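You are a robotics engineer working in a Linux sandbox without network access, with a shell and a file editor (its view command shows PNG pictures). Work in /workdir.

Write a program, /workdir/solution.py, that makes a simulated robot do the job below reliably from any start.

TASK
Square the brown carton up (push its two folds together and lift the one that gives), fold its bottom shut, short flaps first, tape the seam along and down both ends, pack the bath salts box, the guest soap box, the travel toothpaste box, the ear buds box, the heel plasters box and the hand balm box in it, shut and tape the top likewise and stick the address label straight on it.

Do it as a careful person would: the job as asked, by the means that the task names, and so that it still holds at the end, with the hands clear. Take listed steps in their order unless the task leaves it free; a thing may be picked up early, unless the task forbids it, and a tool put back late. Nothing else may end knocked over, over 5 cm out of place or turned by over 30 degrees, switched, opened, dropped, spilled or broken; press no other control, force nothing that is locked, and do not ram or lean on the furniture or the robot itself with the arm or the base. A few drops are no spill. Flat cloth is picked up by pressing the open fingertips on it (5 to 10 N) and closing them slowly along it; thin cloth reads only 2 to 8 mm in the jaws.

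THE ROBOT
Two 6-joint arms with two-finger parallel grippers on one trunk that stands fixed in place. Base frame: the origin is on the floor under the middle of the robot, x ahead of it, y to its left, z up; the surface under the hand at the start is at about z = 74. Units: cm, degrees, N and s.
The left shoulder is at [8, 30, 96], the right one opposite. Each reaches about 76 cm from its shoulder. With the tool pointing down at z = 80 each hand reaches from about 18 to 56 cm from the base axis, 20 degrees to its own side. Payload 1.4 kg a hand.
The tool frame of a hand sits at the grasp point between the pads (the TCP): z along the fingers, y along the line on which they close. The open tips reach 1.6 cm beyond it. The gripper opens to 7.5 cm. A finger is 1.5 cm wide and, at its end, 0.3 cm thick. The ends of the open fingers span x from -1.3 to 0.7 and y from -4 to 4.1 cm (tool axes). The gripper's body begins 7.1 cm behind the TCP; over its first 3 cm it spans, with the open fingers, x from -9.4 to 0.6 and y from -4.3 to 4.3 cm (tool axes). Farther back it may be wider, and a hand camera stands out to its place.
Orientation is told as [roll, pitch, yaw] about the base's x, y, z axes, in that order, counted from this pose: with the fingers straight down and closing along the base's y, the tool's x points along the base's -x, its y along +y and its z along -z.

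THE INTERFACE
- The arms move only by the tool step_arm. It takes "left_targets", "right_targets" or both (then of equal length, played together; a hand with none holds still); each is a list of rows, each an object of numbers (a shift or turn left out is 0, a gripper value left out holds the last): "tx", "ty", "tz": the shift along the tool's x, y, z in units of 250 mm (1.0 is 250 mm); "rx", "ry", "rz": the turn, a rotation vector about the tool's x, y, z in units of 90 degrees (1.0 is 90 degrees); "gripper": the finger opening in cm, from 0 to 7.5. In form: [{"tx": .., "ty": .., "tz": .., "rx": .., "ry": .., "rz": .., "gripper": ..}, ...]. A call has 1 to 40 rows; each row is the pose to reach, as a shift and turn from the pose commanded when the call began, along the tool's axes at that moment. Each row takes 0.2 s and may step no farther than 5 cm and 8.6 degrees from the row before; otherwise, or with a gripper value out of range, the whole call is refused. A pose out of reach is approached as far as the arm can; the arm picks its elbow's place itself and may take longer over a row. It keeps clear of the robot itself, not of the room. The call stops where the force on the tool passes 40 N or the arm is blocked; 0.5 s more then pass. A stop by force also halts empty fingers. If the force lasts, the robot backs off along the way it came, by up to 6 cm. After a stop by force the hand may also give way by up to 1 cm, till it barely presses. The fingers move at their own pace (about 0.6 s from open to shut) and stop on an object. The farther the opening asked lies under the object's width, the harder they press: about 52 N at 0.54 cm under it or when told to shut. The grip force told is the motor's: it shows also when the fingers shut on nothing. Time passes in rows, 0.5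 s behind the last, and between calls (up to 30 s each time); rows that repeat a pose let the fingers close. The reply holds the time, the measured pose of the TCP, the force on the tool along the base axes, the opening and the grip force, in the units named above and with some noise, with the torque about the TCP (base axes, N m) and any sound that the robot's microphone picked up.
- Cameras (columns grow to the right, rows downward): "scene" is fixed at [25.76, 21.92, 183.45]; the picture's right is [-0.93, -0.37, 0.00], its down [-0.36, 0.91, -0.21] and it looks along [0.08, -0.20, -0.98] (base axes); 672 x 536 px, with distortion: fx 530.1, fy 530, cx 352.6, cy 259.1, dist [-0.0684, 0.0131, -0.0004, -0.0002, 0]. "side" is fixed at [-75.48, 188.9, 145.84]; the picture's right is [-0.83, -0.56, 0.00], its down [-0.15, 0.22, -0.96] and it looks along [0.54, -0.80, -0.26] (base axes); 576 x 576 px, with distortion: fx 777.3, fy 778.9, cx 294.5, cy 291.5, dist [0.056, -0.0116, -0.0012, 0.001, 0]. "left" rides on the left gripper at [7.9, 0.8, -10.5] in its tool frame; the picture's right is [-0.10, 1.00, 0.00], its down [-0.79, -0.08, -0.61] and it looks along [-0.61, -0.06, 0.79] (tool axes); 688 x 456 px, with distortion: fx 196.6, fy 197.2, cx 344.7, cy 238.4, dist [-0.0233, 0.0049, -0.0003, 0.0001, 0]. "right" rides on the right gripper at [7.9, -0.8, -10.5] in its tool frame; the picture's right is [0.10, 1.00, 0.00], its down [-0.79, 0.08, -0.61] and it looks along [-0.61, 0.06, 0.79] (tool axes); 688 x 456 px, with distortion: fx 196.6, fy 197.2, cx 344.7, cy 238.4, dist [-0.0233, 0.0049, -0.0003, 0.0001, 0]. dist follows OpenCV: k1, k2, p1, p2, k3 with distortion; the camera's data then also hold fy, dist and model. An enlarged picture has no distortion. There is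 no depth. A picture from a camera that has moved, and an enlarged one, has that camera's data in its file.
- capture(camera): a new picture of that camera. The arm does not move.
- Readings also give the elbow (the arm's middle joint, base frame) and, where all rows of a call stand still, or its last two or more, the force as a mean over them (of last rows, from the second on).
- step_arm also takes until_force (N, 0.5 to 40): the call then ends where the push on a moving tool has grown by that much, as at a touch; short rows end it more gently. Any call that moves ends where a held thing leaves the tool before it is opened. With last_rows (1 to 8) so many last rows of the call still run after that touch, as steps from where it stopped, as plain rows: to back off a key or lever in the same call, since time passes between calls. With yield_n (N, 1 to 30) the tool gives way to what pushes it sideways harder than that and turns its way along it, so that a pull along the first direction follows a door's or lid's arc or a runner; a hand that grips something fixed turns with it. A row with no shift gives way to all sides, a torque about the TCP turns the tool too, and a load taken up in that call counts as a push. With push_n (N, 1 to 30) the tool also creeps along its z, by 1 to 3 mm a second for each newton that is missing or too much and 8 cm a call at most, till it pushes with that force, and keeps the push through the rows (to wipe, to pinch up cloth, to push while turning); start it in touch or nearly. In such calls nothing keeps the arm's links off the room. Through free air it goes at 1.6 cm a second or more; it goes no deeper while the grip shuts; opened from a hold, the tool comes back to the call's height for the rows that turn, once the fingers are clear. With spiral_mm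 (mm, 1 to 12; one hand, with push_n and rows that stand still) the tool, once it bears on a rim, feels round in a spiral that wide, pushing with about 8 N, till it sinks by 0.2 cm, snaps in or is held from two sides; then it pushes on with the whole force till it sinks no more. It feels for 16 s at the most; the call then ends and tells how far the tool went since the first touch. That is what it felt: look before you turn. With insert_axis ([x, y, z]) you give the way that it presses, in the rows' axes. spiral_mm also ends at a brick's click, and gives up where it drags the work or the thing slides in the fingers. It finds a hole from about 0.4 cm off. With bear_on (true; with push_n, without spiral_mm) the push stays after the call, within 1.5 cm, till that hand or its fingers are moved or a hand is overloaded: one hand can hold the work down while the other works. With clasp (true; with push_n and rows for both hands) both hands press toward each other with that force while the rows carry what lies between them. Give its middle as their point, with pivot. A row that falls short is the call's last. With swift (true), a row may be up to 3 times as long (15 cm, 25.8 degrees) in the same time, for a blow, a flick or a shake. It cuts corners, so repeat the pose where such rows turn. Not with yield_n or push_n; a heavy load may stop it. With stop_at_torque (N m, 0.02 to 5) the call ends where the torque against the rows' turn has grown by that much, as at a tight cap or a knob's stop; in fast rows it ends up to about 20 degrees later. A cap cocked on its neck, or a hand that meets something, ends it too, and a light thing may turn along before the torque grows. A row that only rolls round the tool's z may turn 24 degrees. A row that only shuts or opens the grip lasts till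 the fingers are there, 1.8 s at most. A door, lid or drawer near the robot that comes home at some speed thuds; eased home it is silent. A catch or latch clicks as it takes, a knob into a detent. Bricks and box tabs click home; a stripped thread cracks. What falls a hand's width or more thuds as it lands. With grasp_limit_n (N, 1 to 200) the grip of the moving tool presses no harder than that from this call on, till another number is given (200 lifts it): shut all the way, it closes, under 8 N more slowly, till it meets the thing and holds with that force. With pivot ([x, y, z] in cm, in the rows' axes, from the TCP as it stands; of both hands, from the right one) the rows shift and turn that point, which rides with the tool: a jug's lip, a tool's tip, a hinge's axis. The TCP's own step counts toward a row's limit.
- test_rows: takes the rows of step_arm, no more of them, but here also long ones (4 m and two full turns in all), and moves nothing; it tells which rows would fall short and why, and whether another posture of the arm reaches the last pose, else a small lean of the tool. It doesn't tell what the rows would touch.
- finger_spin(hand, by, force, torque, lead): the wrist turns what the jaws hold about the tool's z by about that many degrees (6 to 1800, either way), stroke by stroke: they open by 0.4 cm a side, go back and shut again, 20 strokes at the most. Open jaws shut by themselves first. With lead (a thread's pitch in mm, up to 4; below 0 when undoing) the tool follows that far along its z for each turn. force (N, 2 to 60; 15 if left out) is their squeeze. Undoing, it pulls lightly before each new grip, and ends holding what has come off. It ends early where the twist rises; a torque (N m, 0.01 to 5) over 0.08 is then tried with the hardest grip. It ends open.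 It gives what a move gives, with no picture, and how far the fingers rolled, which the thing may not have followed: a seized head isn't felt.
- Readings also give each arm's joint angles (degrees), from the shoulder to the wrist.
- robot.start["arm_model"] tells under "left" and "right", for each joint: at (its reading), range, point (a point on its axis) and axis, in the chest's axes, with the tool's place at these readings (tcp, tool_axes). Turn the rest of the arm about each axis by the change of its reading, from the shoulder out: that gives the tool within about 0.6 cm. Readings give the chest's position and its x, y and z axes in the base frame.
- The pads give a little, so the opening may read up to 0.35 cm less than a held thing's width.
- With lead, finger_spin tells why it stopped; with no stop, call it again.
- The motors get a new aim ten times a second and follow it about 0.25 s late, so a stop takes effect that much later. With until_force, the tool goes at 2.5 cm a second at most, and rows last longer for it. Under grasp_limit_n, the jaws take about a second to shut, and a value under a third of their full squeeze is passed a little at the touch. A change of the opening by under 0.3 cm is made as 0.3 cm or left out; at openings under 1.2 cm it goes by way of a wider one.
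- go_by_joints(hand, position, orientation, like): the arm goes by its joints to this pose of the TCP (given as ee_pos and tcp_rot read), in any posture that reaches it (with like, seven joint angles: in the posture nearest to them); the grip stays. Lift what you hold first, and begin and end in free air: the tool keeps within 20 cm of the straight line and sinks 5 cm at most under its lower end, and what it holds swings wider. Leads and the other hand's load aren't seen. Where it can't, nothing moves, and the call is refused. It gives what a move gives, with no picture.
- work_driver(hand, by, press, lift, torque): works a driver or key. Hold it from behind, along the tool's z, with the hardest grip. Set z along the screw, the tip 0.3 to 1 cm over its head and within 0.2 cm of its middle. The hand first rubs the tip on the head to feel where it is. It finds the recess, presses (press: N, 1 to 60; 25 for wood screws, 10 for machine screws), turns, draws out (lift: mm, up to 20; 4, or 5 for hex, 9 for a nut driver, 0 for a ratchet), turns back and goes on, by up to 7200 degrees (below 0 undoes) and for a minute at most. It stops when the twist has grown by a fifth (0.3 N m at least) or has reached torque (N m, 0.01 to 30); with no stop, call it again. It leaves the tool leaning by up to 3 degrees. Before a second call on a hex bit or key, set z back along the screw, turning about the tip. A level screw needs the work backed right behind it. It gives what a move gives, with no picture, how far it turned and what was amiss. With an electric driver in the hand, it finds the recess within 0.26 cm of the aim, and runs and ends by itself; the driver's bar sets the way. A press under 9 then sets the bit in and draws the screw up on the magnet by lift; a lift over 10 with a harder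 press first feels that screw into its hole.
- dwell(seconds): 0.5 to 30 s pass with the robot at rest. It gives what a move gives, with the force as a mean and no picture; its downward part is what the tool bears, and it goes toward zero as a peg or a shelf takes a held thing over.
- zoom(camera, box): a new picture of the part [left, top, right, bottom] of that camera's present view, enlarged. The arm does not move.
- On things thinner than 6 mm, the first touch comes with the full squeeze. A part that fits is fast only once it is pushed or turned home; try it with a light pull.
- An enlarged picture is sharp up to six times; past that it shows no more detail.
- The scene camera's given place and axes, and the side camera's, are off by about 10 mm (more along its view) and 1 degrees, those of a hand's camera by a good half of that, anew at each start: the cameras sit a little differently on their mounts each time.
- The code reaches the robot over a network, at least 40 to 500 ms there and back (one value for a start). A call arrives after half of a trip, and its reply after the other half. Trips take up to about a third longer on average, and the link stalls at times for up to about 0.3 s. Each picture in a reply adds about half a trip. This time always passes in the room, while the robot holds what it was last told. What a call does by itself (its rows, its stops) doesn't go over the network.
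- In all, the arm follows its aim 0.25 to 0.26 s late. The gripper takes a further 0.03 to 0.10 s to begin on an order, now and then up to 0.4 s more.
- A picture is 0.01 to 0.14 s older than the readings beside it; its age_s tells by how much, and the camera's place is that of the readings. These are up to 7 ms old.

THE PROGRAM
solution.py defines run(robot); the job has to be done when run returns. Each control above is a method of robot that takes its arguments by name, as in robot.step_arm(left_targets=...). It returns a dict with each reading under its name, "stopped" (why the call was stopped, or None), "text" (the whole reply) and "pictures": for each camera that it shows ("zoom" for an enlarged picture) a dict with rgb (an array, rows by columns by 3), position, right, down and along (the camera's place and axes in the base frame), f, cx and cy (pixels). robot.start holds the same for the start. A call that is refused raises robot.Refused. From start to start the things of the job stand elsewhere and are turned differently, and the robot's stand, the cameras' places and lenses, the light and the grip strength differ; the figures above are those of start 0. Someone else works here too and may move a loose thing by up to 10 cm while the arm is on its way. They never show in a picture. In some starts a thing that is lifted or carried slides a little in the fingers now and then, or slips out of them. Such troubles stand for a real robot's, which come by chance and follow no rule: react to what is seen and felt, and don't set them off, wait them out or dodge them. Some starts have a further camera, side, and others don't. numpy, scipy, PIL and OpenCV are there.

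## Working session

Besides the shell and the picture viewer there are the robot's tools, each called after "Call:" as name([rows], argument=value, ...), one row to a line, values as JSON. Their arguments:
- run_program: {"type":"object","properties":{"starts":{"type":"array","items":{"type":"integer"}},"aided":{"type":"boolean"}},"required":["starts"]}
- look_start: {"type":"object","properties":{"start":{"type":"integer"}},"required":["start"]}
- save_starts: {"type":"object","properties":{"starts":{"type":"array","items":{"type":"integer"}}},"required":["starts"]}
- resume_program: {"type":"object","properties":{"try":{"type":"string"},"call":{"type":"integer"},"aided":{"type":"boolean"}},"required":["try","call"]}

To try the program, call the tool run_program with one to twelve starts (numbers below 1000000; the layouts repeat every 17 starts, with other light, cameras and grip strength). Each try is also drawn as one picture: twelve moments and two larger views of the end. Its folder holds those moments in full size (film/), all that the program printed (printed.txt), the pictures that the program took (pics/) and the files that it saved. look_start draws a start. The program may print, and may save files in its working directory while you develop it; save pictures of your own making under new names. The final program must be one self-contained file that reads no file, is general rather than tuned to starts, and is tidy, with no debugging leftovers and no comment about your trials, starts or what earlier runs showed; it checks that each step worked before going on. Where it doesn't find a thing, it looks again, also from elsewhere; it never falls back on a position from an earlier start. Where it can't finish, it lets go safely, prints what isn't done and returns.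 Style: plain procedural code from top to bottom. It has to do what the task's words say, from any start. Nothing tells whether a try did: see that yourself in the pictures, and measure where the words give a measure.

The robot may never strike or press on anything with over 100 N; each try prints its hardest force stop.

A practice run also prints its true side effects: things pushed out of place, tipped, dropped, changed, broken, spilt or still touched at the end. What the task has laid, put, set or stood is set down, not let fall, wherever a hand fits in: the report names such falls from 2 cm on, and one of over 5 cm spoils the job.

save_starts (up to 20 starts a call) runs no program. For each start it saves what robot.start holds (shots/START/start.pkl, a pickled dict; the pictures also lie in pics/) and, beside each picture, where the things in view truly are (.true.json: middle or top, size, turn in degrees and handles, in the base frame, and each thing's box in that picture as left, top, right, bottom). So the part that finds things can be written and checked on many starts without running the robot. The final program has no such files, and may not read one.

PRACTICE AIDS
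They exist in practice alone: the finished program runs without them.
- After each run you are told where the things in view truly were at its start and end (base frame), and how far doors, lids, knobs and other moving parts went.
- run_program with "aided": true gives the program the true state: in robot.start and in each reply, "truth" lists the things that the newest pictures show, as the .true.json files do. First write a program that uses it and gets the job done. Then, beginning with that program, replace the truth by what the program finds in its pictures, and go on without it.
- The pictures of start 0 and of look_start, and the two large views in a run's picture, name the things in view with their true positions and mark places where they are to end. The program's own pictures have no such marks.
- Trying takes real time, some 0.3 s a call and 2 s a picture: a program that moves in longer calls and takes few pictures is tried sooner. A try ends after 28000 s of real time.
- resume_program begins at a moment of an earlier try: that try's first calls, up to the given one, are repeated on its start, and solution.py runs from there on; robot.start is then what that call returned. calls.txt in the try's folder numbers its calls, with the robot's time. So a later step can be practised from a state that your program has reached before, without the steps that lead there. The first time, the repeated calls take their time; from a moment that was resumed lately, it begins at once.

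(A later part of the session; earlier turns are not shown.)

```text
truly, at the start (base frame, cm): brown carton middle [47.3, 5.4, 74.2], turned -97.0 degrees; bath salts box middle [37.7, 39.7, 76.0], turned -99.0 degrees; brown carton inside top [42.8, 5.9, 81.8], turned -97.0 degrees; guest soap box middle [46.0, 24.3, 75.5], turned -84.0 degrees; travel toothpaste box middle [71.0, 6.9, 75.4], turned -80.0 degrees; ear buds box middle [68.3, -11.0, 75.9], turned -83.0 degrees; heel plasters box middle [52.8, 37.1, 75.2], turned -124.0 degrees; hand balm box middle [39.4, -26.5, 76.0], turned -43.0 degrees; address label middle [71.3, 28.5, 81.5], turned -103.0 degrees; brown carton left bottom flap middle [39.3, 9.9, 74.8], turned to 0.0 degrees (shut 90.0, open 0.0); brown carton back bottom flap middle [36.6, -8.4, 75.1], turned to 0.0 degrees (shut 90.0, open 0.0); brown carton right bottom flap middle [36.6, -11.9, 74.4], turned to -0.0 degrees (shut 90.0, open 0.0); brown carton front bottom flap middle [38.4, 6.5, 74.2], turned to 0.0 degrees (shut 90.0, open 0.0); brown carton left wall middle [47.7, 8.9, 74.8], turned to 2.0 degrees (shut 90.0, open 0.0); brown carton back wall middle [45.5, -9.5, 75.1], turned to 178.0 degrees (shut 90.0, open 0.0); brown carton left top flap middle [56.1, 7.9, 74.8], turned to 0.0 degrees (shut 90.0, open 0.0)
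truly, at the end (base frame, cm): brown carton middle [54.6, 27.6, 91.1], turned -1.0 degrees; bath salts box middle [37.7, 39.7, 76.0], turned -99.0 degrees; brown carton inside top [53.4, 32.1, 83.5], turned -1.0 degrees; guest soap box middle [40.0, 28.2, 75.5], turned 177.0 degrees; travel toothpaste box middle [72.2, 13.5, 75.4], turned -44.0 degrees; ear buds box middle [59.2, -39.6, 75.9], turned 170.0 degrees; heel plasters box middle [53.0, 38.2, 75.2], turned -120.0 degrees; hand balm box middle [35.9, -39.2, 76.0], turned -19.0 degrees; address label middle [71.3, 28.5, 81.5], turned -103.0 degrees; red tape gun middle [44.4, -55.0, 76.9], turned 37.0 degrees; brown carton left bottom flap middle [46.1, 32.3, 84.7], turned to 91.2 degrees (shut 90.0, open 0.0); brown carton left wall middle [42.3, 27.7, 85.3], turned to 89.9 degrees (shut 90.0, open 0.0)
truly, parts that move: brown carton left bottom flap turns from 90 (shut) to 0 (open) degrees: 0 at the start, 0 to 152.5 on the way, 91.2 at the end; brown carton back bottom flap turns from 90 (shut) to 0 (open) degrees: 0 at the start, -11.5 to 90.3 on the way, 51.8 at the end; brown carton right bottom flap turns from 90 (shut) to 0 (open) degrees: -0 at the start, -0 to 148.4 on the way, 90.1 at the end; brown carton front bottom flap turns from 90 (shut) to 0 (open) degrees: 0 at the start, -0.7 to 90.4 on the way, 50.3 at the end; brown carton left wall turns from 90 (shut) to 0 (open) degrees: 2 at the start, 2 to 135 on the way, 89.9 at the end; brown carton back wall turns from 90 (shut) to 0 (open) degrees: 178 at the start, 45 to 178 on the way, 90.1 at the end; brown carton left top flap turns from 90 (shut) to 0 (open) degrees: 0 at the start, 0 to 2.9 on the way, 1 at the end; brown carton back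 top flap turns from 90 (shut) to 0 (open) degrees: 0 at the start, -0.4 to 0.8 on the way, 0.8 at the end
146 make room Trouble: a move was stopped
437 tape the bottom Trouble: the tape does not take hold
484 tape the bottom Trouble: the carton is not to be made out
520 tape the bottom Trouble: the carton is not to be made out
557 tape the bottom Trouble: the carton is not to be made out
593 tape the bottom Trouble: the carton is not to be made out
630 tape the bottom Trouble: the carton is not to be made out
667 tape the bottom Trouble: a place is out of reach
741 tape the bottom Trouble: the carton is not to be made out
GAVE UP tape the bottom

start 168: the program ran to its end; ended at 2545 s after 1185 calls; force stops 0; side effects: parcel back is still touched; picture: runs/139_start168/film.png
truly, at the start (base frame, cm): brown carton middle [43.4, 7.9, 74.2], turned -93.0 degrees; bath salts box middle [34.0, 47.4, 76.0], turned 15.0 degrees; brown carton inside top [38.9, 8.2, 81.8], turned -93.0 degrees; guest soap box middle [42.6, 27.7, 75.5], turned -23.0 degrees; travel toothpaste box middle [54.3, 49.5, 75.4], turned -22.0 degrees; ear buds box middle [67.0, -2.9, 75.9], turned -99.0 degrees; heel plasters box middle [42.6, 38.6, 75.2], turned 9.0 degrees; hand balm box middle [62.5, -12.2, 76.0], turned -179.0 degrees; address label middle [56.1, 34.1, 81.5], turned -115.0 degrees; brown carton back bottom flap middle [33.7, -6.6, 75.1], turned to 0.0 degrees (shut 90.0, open 0.0); brown carton right bottom flap middle [33.9, -10.1, 74.4], turned to -0.0 degrees (shut 90.0, open 0.0); brown carton front bottom flap middle [34.5, 8.4, 74.2], turned to 0.0 degrees (shut 90.0, open 0.0); brown carton back wall middle [42.6, -7.0, 75.1],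 turned to 178.0 degrees (shut 90.0, open 0.0); brown carton left bottom flap middle [35.1, 11.9, 74.8], turned to 0.0 degrees (shut 90.0, open 0.0); brown carton left wall middle [43.6, 11.4, 74.8], turned to 2.0 degrees (shut 90.0, open 0.0); label feeder middle [58.5, 33.0, 77.7], turned -115.0 degrees
truly, at the end (base frame, cm): brown carton middle [34.4, 13.1, 79.2], turned -48.0 degrees; bath salts box middle [30.5, 10.6, 76.6], turned -45.0 degrees; brown carton inside top [28.8, 7.9, 74.8], turned -48.0 degrees; guest soap box middle [31.5, 1.4, 76.2], turned -47.0 degrees; travel toothpaste box middle [23.6, 8.7, 76.1], turned 135.0 degrees; ear buds box middle [30.7, 9.7, 80.4], turned -141.0 degrees; heel plasters box middle [36.5, 4.9, 75.9], turned -45.0 degrees; hand balm box middle [25.2, 4.7, 79.6], turned 133.0 degrees; address label middle [56.1, 34.1, 81.5], turned -115.0 degrees; brown carton front top flap middle [31.6, 10.5, 84.3], turned to 90.0 degrees (shut 90.0, open 0.0); brown carton left top flap middle [24.1, 13.2, 83.9], turned to 89.7 degrees (shut 90.0, open 0.0); label feeder middle [58.5, 33.0, 77.7], turned -115.0 degrees; red tape gun middle [45.5, -56.9, 76.9], turned 34.0 degrees; brown carton left wall middle [21.4, 15.9, 79.2], turned to 87.5 degrees (shut 90.0, open 0.0); brown carton left bottom flap middle [24.1, 13.2, 74.5], turned to 89.7 degrees (shut 90.0, open 0.0); brown carton back top flap middle [26.4, 4.8, 84.3], turned to 89.9 degrees (shut 90.0, open 0.0)
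truly, parts that move: brown carton back bottom flap turns from 90 (shut) to 0 (open) degrees: 0 at the start, -11.3 to 90.3 on the way, 90 at the end; brown carton right bottom flap turns from 90 (shut) to 0 (open) degrees: -0 at the start, -0.1 to 148 on the way, 89.7 at the end; brown carton front bottom flap turns from 90 (shut) to 0 (open) degrees: 0 at the start, -0.6 to 90.3 on the way, 90 at the end; brown carton back wall turns from 90 (shut) to 0 (open) degrees: 178 at the start, 47.6 to 178 on the way, 92.5 at the end; brown carton left bottom flap turns from 90 (shut) to 0 (open) degrees: 0 at the start, -0.1 to 146.8 on the way, 89.7 at the end; brown carton left wall turns from 90 (shut) to 0 (open) degrees: 2 at the start, 2 to 132.4 on the way, 87.5 at the end; brown carton back top flap turns from 90 (shut) to 0 (open) degrees: 0 at the start, -5.1 to 90.3 on the way, 89.9 at the end; brown carton left top flap turns from 90 (shut) to 0 (open) degrees: 0 at the start, 0 to 144.7 on the way, 89.7 at the end
76 lay the tape gun ready Trouble: a move was stopped
168 make room Trouble: a move was stopped
202 make room Trouble: a move was stopped
613 pack the heel plasters box Trouble: the heel plasters box has moved
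794 pack the ear buds box Trouble: a place is out of reach
1022 tape the top Trouble: the tape does not cover the seam
1047 tape the top Trouble: the gun has moved
1134 tape the top Trouble: the tape does not cover the seam
1154 tape the top Trouble: the fingers missed the flap
1176 tape the top Trouble: the fingers missed the flap
GAVE UP tape the top

start 169: the program ran to its end; ended at 2145 s after 921 calls; force stops 0; side effects: none; picture: runs/139_start169/film.png
truly, at the start (base frame, cm): brown carton middle [36.6, 10.4, 74.2], turned -105.0 degrees; bath salts box middle [34.6, 58.5, 76.0], turned 52.0 degrees; brown carton inside top [32.3, 11.6, 81.8], turned -105.0 degrees; guest soap box middle [25.4, 31.3, 75.5], turned -176.0 degrees; travel toothpaste box middle [51.7, 30.1, 75.4], turned -143.0 degrees; ear buds box middle [52.4, -9.7, 75.9], turned -122.0 degrees; heel plasters box middle [28.2, 44.5, 75.2], turned -124.0 degrees; hand balm box middle [24.6, -22.5, 76.0], turned 33.0 degrees; address label middle [44.9, 44.3, 81.5], turned -85.0 degrees; brown carton back bottom flap middle [24.1, -1.7, 75.1], turned to 0.0 degrees (shut 90.0, open 0.0); brown carton back wall middle [32.7, -4.0, 75.1], turned to 178.0 degrees (shut 90.0, open 0.0); brown carton front bottom flap middle [28.0, 12.8, 74.2], turned to 0.0 degrees (shut 90.0, open 0.0); brown carton back top flap middle [41.2, -6.3, 75.1], turned to 0.0 degrees (shut 90.0, open 0.0); brown carton left bottom flap middle [29.3, 16.0, 74.8], turned to 0.0 degrees (shut 90.0, open 0.0); brown carton left wall middle [37.5, 13.8, 74.8], turned to 2.0 degrees (shut 90.0, open 0.0); brown carton front top flap middle [45.1, 8.1, 74.2], turned to 0.0 degrees (shut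 90.0, open 0.0)
truly, at the end (base frame, cm): brown carton middle [50.8, -6.1, 79.2], turned -32.0 degrees; bath salts box middle [47.2, -9.6, 76.6], turned 145.0 degrees; brown carton inside top [46.8, -12.7, 74.8], turned -32.0 degrees; guest soap box middle [51.3, -18.4, 76.2], turned 140.0 degrees; travel toothpaste box middle [41.2, -13.2, 76.1], turned -31.0 degrees; ear buds box middle [47.6, -10.7, 80.4], turned -124.0 degrees; heel plasters box middle [54.9, -13.2, 75.9], turned 146.0 degrees; hand balm box middle [44.2, -16.4, 79.6], turned -30.0 degrees; address label middle [48.6, -9.9, 84.6], turned -123.0 degrees; red tape gun middle [43.0, -36.3, 76.9], turned 7.0 degrees; label feeder middle [47.5, 44.5, 77.7], turned -85.0 degrees; brown carton back top flap middle [45.2, -16.2, 84.3], turned to 90.2 degrees (shut 90.0, open 0.0); brown carton back wall middle [43.2, -19.4, 79.2], turned to 91.9 degrees (shut 90.0, open 0.0); brown carton right top flap middle [53.2, -16.7, 83.9], turned to 90.0 degrees (shut 90.0, open 0.0); brown carton left top flap middle [40.8, -8.8, 83.9], turned to 90.0 degrees (shut 90.0, open 0.0); brown carton front top flap middle [48.8, -9.4, 84.3], turned to 90.3 degrees (shut 90.0, open 0.0)
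truly, parts that move: brown carton back bottom flap turns from 90 (shut) to 0 (open) degrees: 0 at the start, -11.9 to 90.4 on the way, 90 at the end; brown carton back wall turns from 90 (shut) to 0 (open) degrees: 178 at the start, 45 to 178 on the way, 91.9 at the end; brown carton front bottom flap turns from 90 (shut) to 0 (open) degrees: 0 at the start, -1.5 to 90.4 on the way, 90 at the end; brown carton back top flap turns from 90 (shut) to 0 (open) degrees: 0 at the start, -2.6 to 90.3 on the way, 90.2 at the end; brown carton left bottom flap turns from 90 (shut) to 0 (open) degrees: 0 at the start, -0.2 to 151.3 on the way, 89.7 at the end; brown carton left wall turns from 90 (shut) to 0 (open) degrees: 2 at the start, 2 to 135 on the way, 88.1 at the end; brown carton front top flap turns from 90 (shut) to 0 (open) degrees: 0 at the start, -0.2 to 90.3 on the way, 90.3 at the end; brown carton left top flap turns from 90 (shut) to 0 (open) degrees: 0 at the start, 0 to 131.7 on the way, 90 at the end
554 pack the guest soap box Trouble: the guest soap box has moved
ALL DONE
```

```bash
cd /workdir && awk '/checkpoint 08/{p=1} p' runs/139_start167/log.txt | head -24 | cut -c1-190; echo ------; awk '/checkpoint 18/{p=1} p' runs/139_start168/log.txt | grep -v "SEEN\|in hand fit" | head -70 | cut -c1-170
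```

```text
DONE fold the long bottom flaps cpu 3 == checkpoint 08 at call 402 t=897.7
407 TRACK true [49.8 -7.6 86.6] hd -27 up [ 0.  0. -1.] th 87 fb=53 ft=2 lb=93 rb=90 | prior (0.0,-0.3,-0.0) hd -0.1 sh 0 lb+4 rb+7 | seen (0.0,-0.3,-0.0) hd -0.1 sh 0 lb+4 rb+7 0.93
409 SEEN gun -0.2,-0.0,-3 moved 0.1
413 SEEN gun -0.1,-0.4,0 moved 0.4
420 in hand fit [45.7 45.3 77.  45.8]
420 INHAND gun prior [-0.8 -1.1  0.9] seen [-0.8 -1.1  0.9] turned 0.0
422 TRACK true [49.8 -7.6 86.6] hd -27 up [ 0. -0. -1.] th 87 bb=33 fb=53 lb=93 rb=90 | prior (-0.0,-0.3,-0.0) hd -0.0 sh 0 lb+4 rb+7 | seen (-0.0,-0.3,-0.0) hd -0.0 sh -0 lb+4 rb+7 0.92
425 reaim left False None [ 44.5  -4.  100.1] [-0.2  0.1 -0.7]
426 reaimed [-0.2  0.2 -0.4] None
430 HELD  th=87.4 bb=90 fb=90 lb=93 rb=90 [46.0, -14.4, 86.6] -27.0 90 drift -0.6 z 0.5 roll 0.05
433 press roller [-11.6   0.2  -5.1] b=8 C [46.1, -14.4, 86.6] -27.0
435 press roller [-7.3  0.4 -5.8] b=1 C [42.8, -12.5, 86.6] -23.0
437 press roller [-3.7  0.7 -6.1] b=-4 C [39.5, -11.2, 86.6] -21.0
437 TROUBLE Trouble('the tape does not take hold') @ tape_seam:2442 > start_strip:2358 > require:190  th=87.4 bb=90 fb=90 lb=93 rb=90 [39.5, -11.2, 86.6] -21.0 90
Trouble: the tape does not take hold
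442 reaim right False gun [ 39.3 -60.7  80.2] [-0.6  0.  -0.7]
443 reaimed [-0.5  0.  -0.6] None
484 TROUBLE Trouble('the carton is not to be made out') @ take_stock:3007 > track:3274 > track:1459 > require:190  th=89.9 lb=91 [54.6, 27.6, 91.1] -1.0 171
Trouble: the carton is not to be made out
520 TROUBLE Trouble('the carton is not to be made out') @ tape_seam:2432 > look_at_flaps:1803 > track:3274 > track:1459 > require:190  th=89.9 lb=91 [54.6, 27.6, 91.1] -1.0 171
Trouble: the carton is not to be made out
557 TROUBLE Trouble('the carton is not to be made out') @ take_stock:3007 > track:3274 > track:1459 > require:190  th=89.9 lb=91 [54.6, 27.6, 91.1] -1.0 171
Trouble: the carton is not to be made out
593 TROUBLE Trouble('the carton is not to be made out') @ tape_seam:2432 > look_at_flaps:1803 > track:3274 > track:1459 > require:190  th=89.9 lb=91 [54.6, 27.6, 91.1] -1.0 171
------
DONE fold the long top flaps cpu 3 == checkpoint 18 at call 960 t=2085.6
965 TRACK true [49.2 -8.2 79.2] hd -28 up [-0. -0.  1.] th 88 bb=90 bt=53 lt=88 rt=89 | prior (0.1,-0.1,-0.0) hd -0.4 sh -0  | seen (0.1,-0.1,-0.0) hd -0.4 sh -0  0.9
976 INHAND gun prior [-0.5 -0.9  0.6] seen [-0.2 -0.5  0.1] turned 0.8
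978 TRACK true [49.2 -8.1 79.2] hd -28 up [-0. -0.  1.] th 88 bt=53 ft=33 lt=88 rt=89 | prior (0.1,-0.1,-0.0) hd -0.4 sh -0  | seen (0.0,-0.1,-0.0) hd -0.3 sh 0  0.88
985 HELD  th=87.6 bt=90 ft=90 lb=90 lt=90 [52.5, -1.2, 79.2] -28.0 90 drift -0.6 z 0.3 roll 0.04
  [call 988 heard: rip, snap, rip]
988 press roller [-11.5   0.1  -4.7] b=8 C [52.5, -1.2, 79.2] -28.0
  [call 989 heard: rip]
990 above roller [-9.3  0.3  1.1] b=9 C [52.5, -1.2, 79.2] -28.0
991 landed roller [-10.1  -0.4   0.7] b=11 C [52.5, -1.2, 79.2] -28.0
992 laid roller [-8.5 -0.3  0.4] b=12 C [52.5, -1.2, 79.2] -28.0 8
  [call 993 heard: snap, rip, rip]
993 laid roller [-1.  -0.   0.3] b=13 C [52.5, -1.2, 79.2] -28.0 10
996 reaim left False None [36.8 34.6 99.2] [0.4 0.2 0.4]
997 reaimed [0.4 0.3 0.4] None
  [call 999 heard: rip, rip, rip, rip, rip, rip]
999 laid roller [9.2 0.4 0.1] b=31 C [52.5, -1.2, 79.2] -28.0 10
999 hold 3.9
  [call 1005 heard: rip, rip]
1005 laid roller [12.2  0.3 -4.5] b=58 C [52.5, -1.2, 79.2] -28.0 9
  [call 1006 heard: rip, snap, rip]
1006 laid roller [12.1  0.4 -6.2] b=56 C [52.5, -1.2, 79.2] -28.0 9
  [call 1007 heard: snap]
1007 cut roller [12.3 -0.7 -5.2] b=28 C [52.5, -1.2, 79.2] -28.0
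1021 TRACK true [49.2 -8.2 79.2] hd -28 up [-0. -0.  1.] th 88 bb=90 bt=90 lt=90 rt=90 | prior (0.0,-0.1,-0.0) hd -0.3 sh 0  | seen (-0.1,-0.0,-0.0) hd -0.2 sh -0  0.8
1022 brighter [-0.1 -3.1 -3.1 -2.9 -2.6] redder [-0.   2.1  2.1  2.   2. ]
1022 brighter [-0.1] redder [-0.]
1022 TROUBLE Trouble('the tape does not cover the seam') @ tape_seam:2453 > require:190  th=87.6 bb=90 bt=90 lt=90 rt=90 [52.5, -1.2, 79.2] -28.0 90
Trouble: the tape does not cover the seam
1028 TRACK true [49.2 -8.2 79.2] hd -28 up [-0. -0.  1.] th 88 bb=90 bt=90 lt=90 rt=90 | prior (-0.1,-0.0,-0.0) hd -0.2 sh -0  | seen (-0.0,-0.0,-0.0) hd -0.2 sh -0  0.86
1034 TRACK true [49.2 -8.2 79.2] hd -28 up [-0. -0.  1.] th 88 bb=90 bt=90 lt=90 rt=90 | prior (-0.0,-0.0,-0.0) hd -0.2 sh -0  | seen (-0.0,-0.0,-0.0) hd -0.2 sh 0 bt-19 
1047 TROUBLE Trouble('the gun has moved') @ tape_seam:2435 > fetch_gun:2244 > take_gun:2200 > stayed:1384 > require:190  th=None  [52.5, -1.2, 79.2] -28.0 90
Trouble: the gun has moved
1049 reaim right False None [ 35.7 -35.7  98.8] [ 0.4 -0.3  0.3]
1050 reaimed [ 0.4 -0.3  0.4] None
1054 TRACK true [49.2 -8.2 79.2] hd -28 up [-0. -0.  1.] th 88 bb=90 bt=90 lt=90 rt=90 | prior (-0.0,-0.0,-0.0) hd -0.2 sh 0 bt-19 | seen (-0.1,-0.0,-0.0) hd -0.3 sh 0 bt
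1057 reaim right False None [ 35.7 -35.7  98.8] [ 0.3 -0.3  0.4]
1058 reaimed [ 0.3 -0.3  0.3] None
1061 TRACK true [49.2 -8.2 79.2] hd -28 up [-0. -0.  1.] th 88 bb=90 bt=90 lt=90 rt=90 | prior (-0.1,-0.0,-0.0) hd -0.3 sh 0 bt-19 | seen (-0.1,-0.0,-0.0) hd -0.3 sh 0 bt
1072 INHAND gun prior [-0.5 -0.8  0.6] seen [-0.4 -0.8 -0. ] turned 1.1
1074 TRACK true [49.2 -8.1 79.2] hd -28 up [-0. -0.  1.] th 88 bt=90 ft=90 lt=90 rt=90 | prior (-0.1,-0.0,-0.0) hd -0.3 sh 0 bt-16 ft-16 | seen (-0.1,-0.1,-0.0) hd -0.2 s
1081 HELD  th=87.6 bt=90 ft=90 lb=90 lt=90 [52.5, -1.3, 79.2] -28.0 90 drift -0.1 z 0.3 roll 0.06
1084 press roller [-11.8   0.1  -4.8] b=8 C [52.5, -1.3, 79.2] -28.0
1086 press roller [-9.   0.4 -5.7] b=4 C [50.3, -0.2, 79.2] -29.0
  [call 1088 heard: rip]
1088 press roller [-4.9  0.9 -6.3] b=-2 C [46.4, 1.5, 79.2] -29.0
  [call 1089 heard: snap, rip]
  [call 1090 heard: snap]
1090 above roller [-9.3  0.2  1.1] b=9 C [46.4, 1.5, 79.2] -29.0
1091 landed roller [-9.4  0.2 -0.1] b=10 C [46.4, 1.5, 79.2] -29.0
1092 laid roller [-5.5  5.  -7.2] b=3 C [46.4, 1.5, 79.2] -29.0 12
1093 laid roller [-4.5  4.9 -5. ] b=14 C [46.4, 1.6, 79.2] -29.0 12
1096 reaim left False None [36.8 34.6 99.2] [0.4 0.3 0.4]
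1097 reaimed [0.4 0.2 0.4] None
1099 laid roller [12.2 10.9 -9.1] b=24 C [34.7, 9.6, 79.2] -57.0 12
1099 hold 3.8
1105 laid roller [ 6.9  4.9 -2.6] b=66 C [34.7, 9.7, 79.2] -57.0 9
1106 laid roller [ 5.8  6.  -3.6] b=66 C [34.7, 9.7, 79.2] -57.0 11
1107 cut roller [ 6.7  1.3 -4.3] b=35 C [34.7, 9.7, 79.2] -57.0
1108 cut roller [ 6.2  0.6 -3.9] b=30 C [34.7, 9.7, 79.2] -57.0
1109 cut roller [ 5.8  0.1 -4. ] b=24 C [34.7, 9.7, 79.2] -57.0
1115 reaim right False gun [ 40.4 -62.7  81.2] [-0.3  0.  -0.7]
1116 reaimed [-0.3  0.1 -0.7] None
1133 TRACK true [29.   7.7 79.3] hd -47 up [ 0. -0.  1.] th 88 bt=90 ft=90 lb=90 lt=90 | prior (20.2,-15.9,-0.0) hd 19.6 sh 0  | seen (0.0,-0.0,-0.0) hd -0.2 sh 0  0.78
1134 brighter [-0.2 -1.  -0.3  0.7  1.9] redder [-0.   1.4  1.   0.6  0.1]
1134 TROUBLE Trouble('the tape does not cover the seam') @ tape_seam:2453 > require:190  th=87.6 bt=90 ft=90 lb=90 lt=90 [34.4, 13.1, 79.2] -48.0 90
Trouble: the tape does not cover the seam
1140 TRACK true [29.   7.7 79.3] hd -47 up [ 0. -0.  1.] th 88 bt=90 ft=90 lb=90 lt=90 | prior (0.0,-0.0,-0.0) hd -0.2 sh 0  | seen (0.0,-0.0,-0.0) hd -0.2 sh 0  0.79
1146 TRACK true [29.   7.7 79.3] hd -47 up [ 0. -0.  1.] th 88 bt=90 ft=90 lb=90 lt=90 | prior (0.0,-0.0,-0.0) hd -0.2 sh 0  | seen (0.0,0.0,-0.0) hd -0.2 sh -0 bt-40 ft-
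1146 slide left 2.8 (hd -94 lean 59 q [  8.  53. -10.]) (hd -73 lean 59 q [ 15.  35. -37.])
```

```bash
cd /workdir && cat src/tape.py
```

```text
# ---------------------------------------------------------------- the tape gun

# The gun's frame: x from the handle to the roll, y to the blade's side, z up as it lies.
ROLLER, ROLL, ROLLER_RADIUS = vec(14.17, -5.05, 0), vec(3.6, 0.9, 0), 1.2
GUN_WEIGHT, GUN_CENTRE = 4.3, vec(3, -0.5, 0)
GUN_BALLS = np.array([(*(ROLL + 3.4 * toward(a) + z * Z), 2.0) for a in range(0, 360, 40) for z in (-1, 1)]
                     + [(x, -1.7, -0.6, 1.6) for x in (-14, -11.5, -9, -6.5, -4)]
                     + [(*(ROLLER + z * Z), ROLLER_RADIUS) for z in (-1.6, 0, 1.6)] + [(11.5, -3.2, -2, 1.2), (9.5, -2.2, -2, 1.6)])
# The wrist can take the gun as it is found only one way round, and can tape with it only the other way round.
GUN_GRIPS = [(vec(-6, -1.7, -0.6), aim(0, lean, roll))
             for lean, roll in ((20, 0), (10, 180), (10, 0), (-5, 180), (-20, 180), (35, 0), (30, 180))]
PLAIN_GRIP, TAPING_GRIP = GUN_GRIPS[:2]
END_WALL, SEAM_END, TAIL, HOLDING = LONG + ROLLER_RADIUS, LONG - ROLLER_RADIUS, 6.3, 20
# The roller's places along the seam and below the top, and the gun's tilts.
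FIRST_WALL = ((-END_WALL - 1.5, 6.0, 10), (-END_WALL, -1, 10))
LAST_WALL = ((SEAM_END, 0, 30), (END_WALL + 1, -1, 58), (END_WALL, TAIL, 55), (END_WALL, TAIL, 35))


def at_gun(pose, grip):
    """How much room the right hand has to take the gun with a grip."""
    return min(margin("right", backed_off(compose(pose, grip), by), hand_balls(5.5), room("gun")[1:]) for by in (0, 6))


def handiest_grip(pose):
    return first_good(GUN_GRIPS, lambda grip: min(slack("right", backed_off(compose(pose, grip), by)) for by in (0, 6)), 5)


def take_gun(grip):
    """Take the gun by its handle and raise it a little."""
    for name in [name for name in SLOTS if name in S.pose and name not in S.packed]:
        if clearance(moved(hand_balls(5.5), compose(S.pose["gun"], grip)), S.blocks[name]) < 0.2:
            move_aside(name)
    fingers(right=5.5)
    go("right", backed_off(compose(S.pose["gun"], grip), 6))
    stayed("gun")
    pose = compose(S.pose["gun"], grip)
    move(right=[backed_off(pose, 3), pose], step=1.0, hold=1)
    fingers(5, right=0)
    require(abs(gap("right") - 2.2) < 0.5, "the fingers missed the gun's handle")
    S.home = S.home or S.pose["gun"]
    take_up("right", "gun", grip, GUN_BALLS)
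    S.load["right"] = GUN_WEIGHT, point_of(invert(grip), GUN_CENTRE)
    lift(2.5 * Z, "right", step=1.0)


def lay_gun(target):
    pose = compose(target, S.grip["right"])
    go("right", shifted(pose, 2.5 * Z))
    move(right=[pose], step=0.6)
    S.load.clear()
    move(right=[pose], hold=1)
    let_go("right", target, 5.5)
    move(right=[backed_off(pose, 6)])


def turn_gun():
    """Lay the gun down aside, turned so that it can be taken either way round."""
    def judge(pose):
        balls = moved(GUN_BALLS, pose)
        to_edges = (balls[:, 0] - balls[:, 3]).min() - S.near_edge + 4, 69 + balls[:, 1].min()
        return min(clearance(balls, room("gun")[1:] + work_area()), *to_edges, *(at_gun(pose, grip) for grip in grips))

    relocate("gun")
    take_gun(handiest_grip(S.pose["gun"]))
    grips = PLAIN_GRIP, TAPING_GRIP, S.grip["right"], handiest_grip(S.home)
    places = [(vec(x, y, THINGS["gun"].height), turn(Z, yaw))
              for x, y, yaw in zip(*grid(range(34, 56, 3), range(-58, -41, 3), range(35, 86, 10)))]
    target = first_good(sorted(places, key=lambda pose: norm(pose[0] - (42, -54, 77))), judge, 2.0)
    dbg('gun to', target[0], heading_of(target[1][:, 0]))
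    lay_gun(target)
    stand_by("right")
    relocate("gun")


def fetch_gun(grip):
    relocate("gun")
    if at_gun(S.pose["gun"], grip) < 0.3:
        turn_gun()
    take_gun(grip)


def return_gun():
    fetch_gun(handiest_grip(S.home))
    lay_gun(S.home)
    stand_by("right")
    relocate("gun")
    require(norm(S.pose["gun"][0] - S.home[0]) < 3 and angle_between(S.pose["gun"][1], S.home[1]) < 15, "the gun is not back")


def gun_axes(travel, tilt):
    """The gun upright over its roller, its handle tilted ahead by an angle."""
    c, s = cos_sin(tilt)
    return axes_of(-s * travel - c * Z, s * Z - c * travel, np.cross(Z, travel))


def roller_spot(along, down):
    """The roller's middle when it lies at a distance along the seam and below its place on top of the carton."""
    return S.pose["carton"][0] + along * seam_direction() + (HIGH + WALL / 2 + ROLLER_RADIUS - down) * Z


def rolling(along, down, tilt, push=np.zeros(3)):
    """The right hand's pose with the gun's roller at a place on the seam, where it exerts a force."""
    grip = S.grip.get("right", TAPING_GRIP)
    return placed(roller_spot(along, down), gun_axes(seam_direction(), tilt) @ grip[1], point_of(invert(grip), ROLLER), push)


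def hand_with_gun():
    return np.vstack([hand_balls(2.2), moved(GUN_BALLS, invert(TAPING_GRIP))])


def straddle():
    """The left hand's pose with a fingertip on each long flap."""
    R = aim(heading_of(-seam_direction()), 50)
    return roller_spot(6, ROLLER_RADIUS - 0.5) - R @ TIP_BALL, R


def plan_hold():
    """The margin and the pose of the left hand as it presses on the carton's top while the gun works on the last wall."""
    rival = np.vstack([body_balls("right", rolling(*stage), hand_with_gun()) for stage in LAST_WALL])
    heading, lean, along = grid(range(-130, -50, 10), (36, 46, 56), (-4, 0, 4))
    R = aim(heading, lean)
    poses = roller_spot(along[:, None], ROLLER_RADIUS - 0.5) + 5 * np.cross(seam_direction(), Z) - R @ TIP_BALL, R
    margins = np.minimum(margin("left", poses, hand_balls(0, 1.0), room(*CARTON_PARTS), rival),
                         slack("left", shifted(poses, 4 * Z)) / 6 + 1)
    return margins.max(), pick(poses, margins.argmax())


def seam_spot(end):
    """Where the carton can stand for its long flaps to be folded and taped."""
    def taping():
        least = min(margin("right", rolling(*stage), hand_with_gun(), room(*CARTON_PARTS)) for stage in FIRST_WALL + LAST_WALL)
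        return min(least + 0.3, plan_hold()[0])

    def judge(pose):
        return min(supposing(pose, lambda: min(plan_long_breaks(end)[-1], carton_margin([pose])), flaps_at(LONG_FACES, end, 0.0)),
                   supposing(pose, taping, flaps_at(LONG_FACES, end, 90.0)))

    return first_good([spot_pose(spot, end) for spot in SEAM_SPOTS], judge)


def gaps_to_seam(end):
    """How far the far and the near long flap's edges are from the seam, seen from above."""
    return FLAP * (1 - cos_sin(angles_of(faces_for_hands(LONG_FACES).values(), end))[1])


def shut_enough(end):
    return gaps_to_seam(end).sum() < 6.0


def hold_flaps_down(end):
    """Press both long flaps shut with the left hand, a finger on each.

    The steeper flap wedges the hand aside, where it has too little leverage; so the hand aims the other way."""
    far, near = gaps_to_seam(end)
    pose, across = straddle(), outward(faces_for_hands(LONG_FACES)["left"])
    aside = (far - near) / 2 * across
    fingers(left=7.5)
    go("left", shifted(pose, 7 * Z + aside))
    move([with_tip(shifted(pose, 3.5 * Z + aside), -4 * Z)], step=0.7)
    target = shifted(pose, -0.6 * aside)
    for _ in range(3):
        move([with_tip(shifted(target, 1.5 * Z), -10 * Z), with_tip(target, -HOLDING * Z)], step=0.7)
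        drift = (where("left")[0] - pose[0]) @ across
        dbg(held_text(drift))
        if abs(drift) < 0.9:
            break
        target = shifted(target, -drift * across)
    require(abs(drift) < 1.3 and falls_short("left")[2] > -1.2, "the long flaps do not shut")
    note_flaps(LONG_FACES, end, 90.0)


def lay_tape(way, *stages):
    """Roll through some stages, pushing one way, and harder from then on if no tape is heard to come off the roll."""
    move(right=[rolling(*stage, S.push * way) for stage in stages], step=0.55)
    dbg(gt('laid'), S.push)
    if "rip" not in S.sounds:
        S.push = min(S.push + 2, 12)


def start_strip():
    """Roll tape up the first end wall and over its edge.

    The roller must be rising when it takes hold, or the strip tears off again."""
    go("right", rolling(*FIRST_WALL[0]))
    holding = aimed("left")
    for S.push, against in ((7, 1), (9, 4), (11, 6)):
        ahead, backing = S.push * seam_direction(), with_tip(holding, -HOLDING * Z - against * seam_direction())
        move([holding], [rolling(-END_WALL - 0.8, 5.0, 10), rolling(-END_WALL - 0.6, 7.0, 10)], step=0.6)
        move([holding, backing], [rolling(-END_WALL, 6.6, 10), *(rolling(-END_WALL, down, 10, ahead) for down in (5.4, 3.9))], step=0.6)
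        dbg(gt('press'))
        if S.sounds[-1:] == ["rip"]:
            break
    require("rip" in S.sounds, "the tape does not take hold")
    move([backing, holding], [rolling(-END_WALL, 2.2, 10, ahead), rolling(-END_WALL, 2.2, 10)], step=0.6)
    S.push += 1
    for landing in (-9.5, -8.7, -7.5):
        move(right=[rolling(-END_WALL - 0.5, -1.5, 10), rolling(landing, -1.5, 10)], step=0.6)
        dbg(gt('above'))
        landing += np.clip(falls_short("right") @ seam_direction(), 0, 2.5)
        move(right=[rolling(landing, -1.5, 10), rolling(landing, 0, 10)], step=0.6)
        dbg(gt('landed'))
        lay_tape(-Z, (landing, 0, 10), (landing + 2.5, 0, 10))
        if falls_short("right") @ seam_direction() < 2.4 and falls_short("right")[2] > -1.5:
            return
    raise Trouble("the roller does not get onto the flaps")


def roll_along_seam():
    """The left hand gives way to the roller, and then holds the carton down beside the seam."""
    lay_tape(-Z, (1, 0, 10))
    move([straddle(), shifted(straddle(), 7 * Z + 4 * seam_direction())], step=1.2)
    stand_by("left")
    fingers(left=0)
    lay_tape(-Z, (SEAM_END, 0, 30))
    least, holding = plan_hold()
    dbg('hold', least)
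    go("left", shifted(holding, 3 * Z))
    move([holding, with_tip(holding, -21 * Z), with_tip(holding, 4 * seam_direction() - 21 * Z)], step=0.8)


def end_strip():
    """Roll the tape down the last wall and tilt the blade into it till it is heard to part."""
    back = -seam_direction()
    over_the_edge = (SEAM_END, 0, 30), (SEAM_END, -1, 35), (END_WALL + 1, -1, 58), (END_WALL + 1, 2.4, 58), (END_WALL, 2.4, 58)
    move(right=[rolling(*stage) for stage in over_the_edge], step=0.7)
    S.push = min(S.push - 1, 9)
    lay_tape(back, (END_WALL, 2.4, 58), (END_WALL, 2.4, 58), (END_WALL, 4.6, 57))
    lay_tape(back, (END_WALL, TAIL, 55), (END_WALL, TAIL, 55))
    for tilts in ((48, 41, 34, 27), (21,), (15,)):
        move(right=[rolling(END_WALL, TAIL, tilt, 6 * back) for tilt in np.repeat(tilts, 2)], step=0.5)
        dbg(gt('cut'))
        if "snap" in S.sounds:
            break
    move(right=[rolling(END_WALL + 1, TAIL, 27), rolling(END_WALL + 4, 5, 27), rolling(END_WALL + 2, -8, 20)], step=1.0)
    move([aimed("left")[:2], shifted(aimed("left")[:2], 4 * Z)])


def tape_share(view, points):
    """At which share of some points on the strip's line a view shows the tape: redder than the carton beside it, or glossy."""
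    spots = points[:, None] + np.array([-4.2, -1.2, 1.2, 4.2])[:, None] * np.cross(Z, seam_direction())
    colours = np.log(sample(cv2.blur(view.rgb, (5, 5)), project(view.lens, view_pose(view), spots)[0]))
    steps = colours[:, 1:3] - colours[:, ::3]
    brighter, redder = steps.mean(-1).min(1), (steps @ (1, -1, 0)).min(1)
    dbg('brighter', brighter[::3] * 10, 'redder', redder[::3] * 10)
    return np.mean((brighter > 0.08) | (redder > 0.03))


def seam_is_taped():
    points = roller_spot(np.linspace(1 - LONG, LONG - 1, 15)[:, None], ROLLER_RADIUS)
    views = shoot("scene", surroundings("carton"))
    return all(tape_share(view, part) > 0.85 for view in views for part in (points, points[[0, -1]]))


def end_is_taped(hand):
    """Look at the end wall on a hand's side."""
    points = roller_spot(SIDE[hand] * LONG, ROLLER_RADIUS + np.linspace(1.0, 3.4, 7)[:, None])
    around = np.vstack([points + side * np.cross(Z, seam_direction()) for side in (-4.5, 4.5)])
    go(hand, viewpoint(hand, around[::3], SIDE[hand] * seam_direction()))
    rest()
    views = shoot(hand, np.vstack([around - 3 * Z, around + 2 * Z]))
    dbg(keep('end' + hand, views))
    stand_by(hand)
    return all(tape_share(view, points) > 0.8 for view in views)


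def tape_seam(end):
    stands_open = look_at_flaps(LONG_FACES, end).min() < 60
    if stands_open and (norm(S.pose["carton"][0] - S.bench[0]) > 3.5 or angle_between(S.pose["carton"][1], S.bench[1]) > 10):
        slide_carton(end, S.bench)
    fetch_gun(TAPING_GRIP)
    go("right", rolling(-3, -10, 20))
    look_in_hand("right", 0.8)
    require(norm(S.grip["right"][0] - TAPING_GRIP[0]) < 1.3, "the gun has slid in the fingers")
    track()
    try:
        hold_flaps_down(end)
        start_strip()
        roll_along_seam()
        end_strip()
    except Trouble:
        suppose(S.seen)
        raise
    stand_by("left")
    lay_gun(S.former["gun"])
    stand_by("right")
    note_flaps(SHORT_FACES + LONG_FACES, end, 90.0)
    track()
    require(seam_is_taped(), "the tape does not cover the seam")
    require(all(map(end_is_taped, HANDS)), "the tape does not run down both ends")
```

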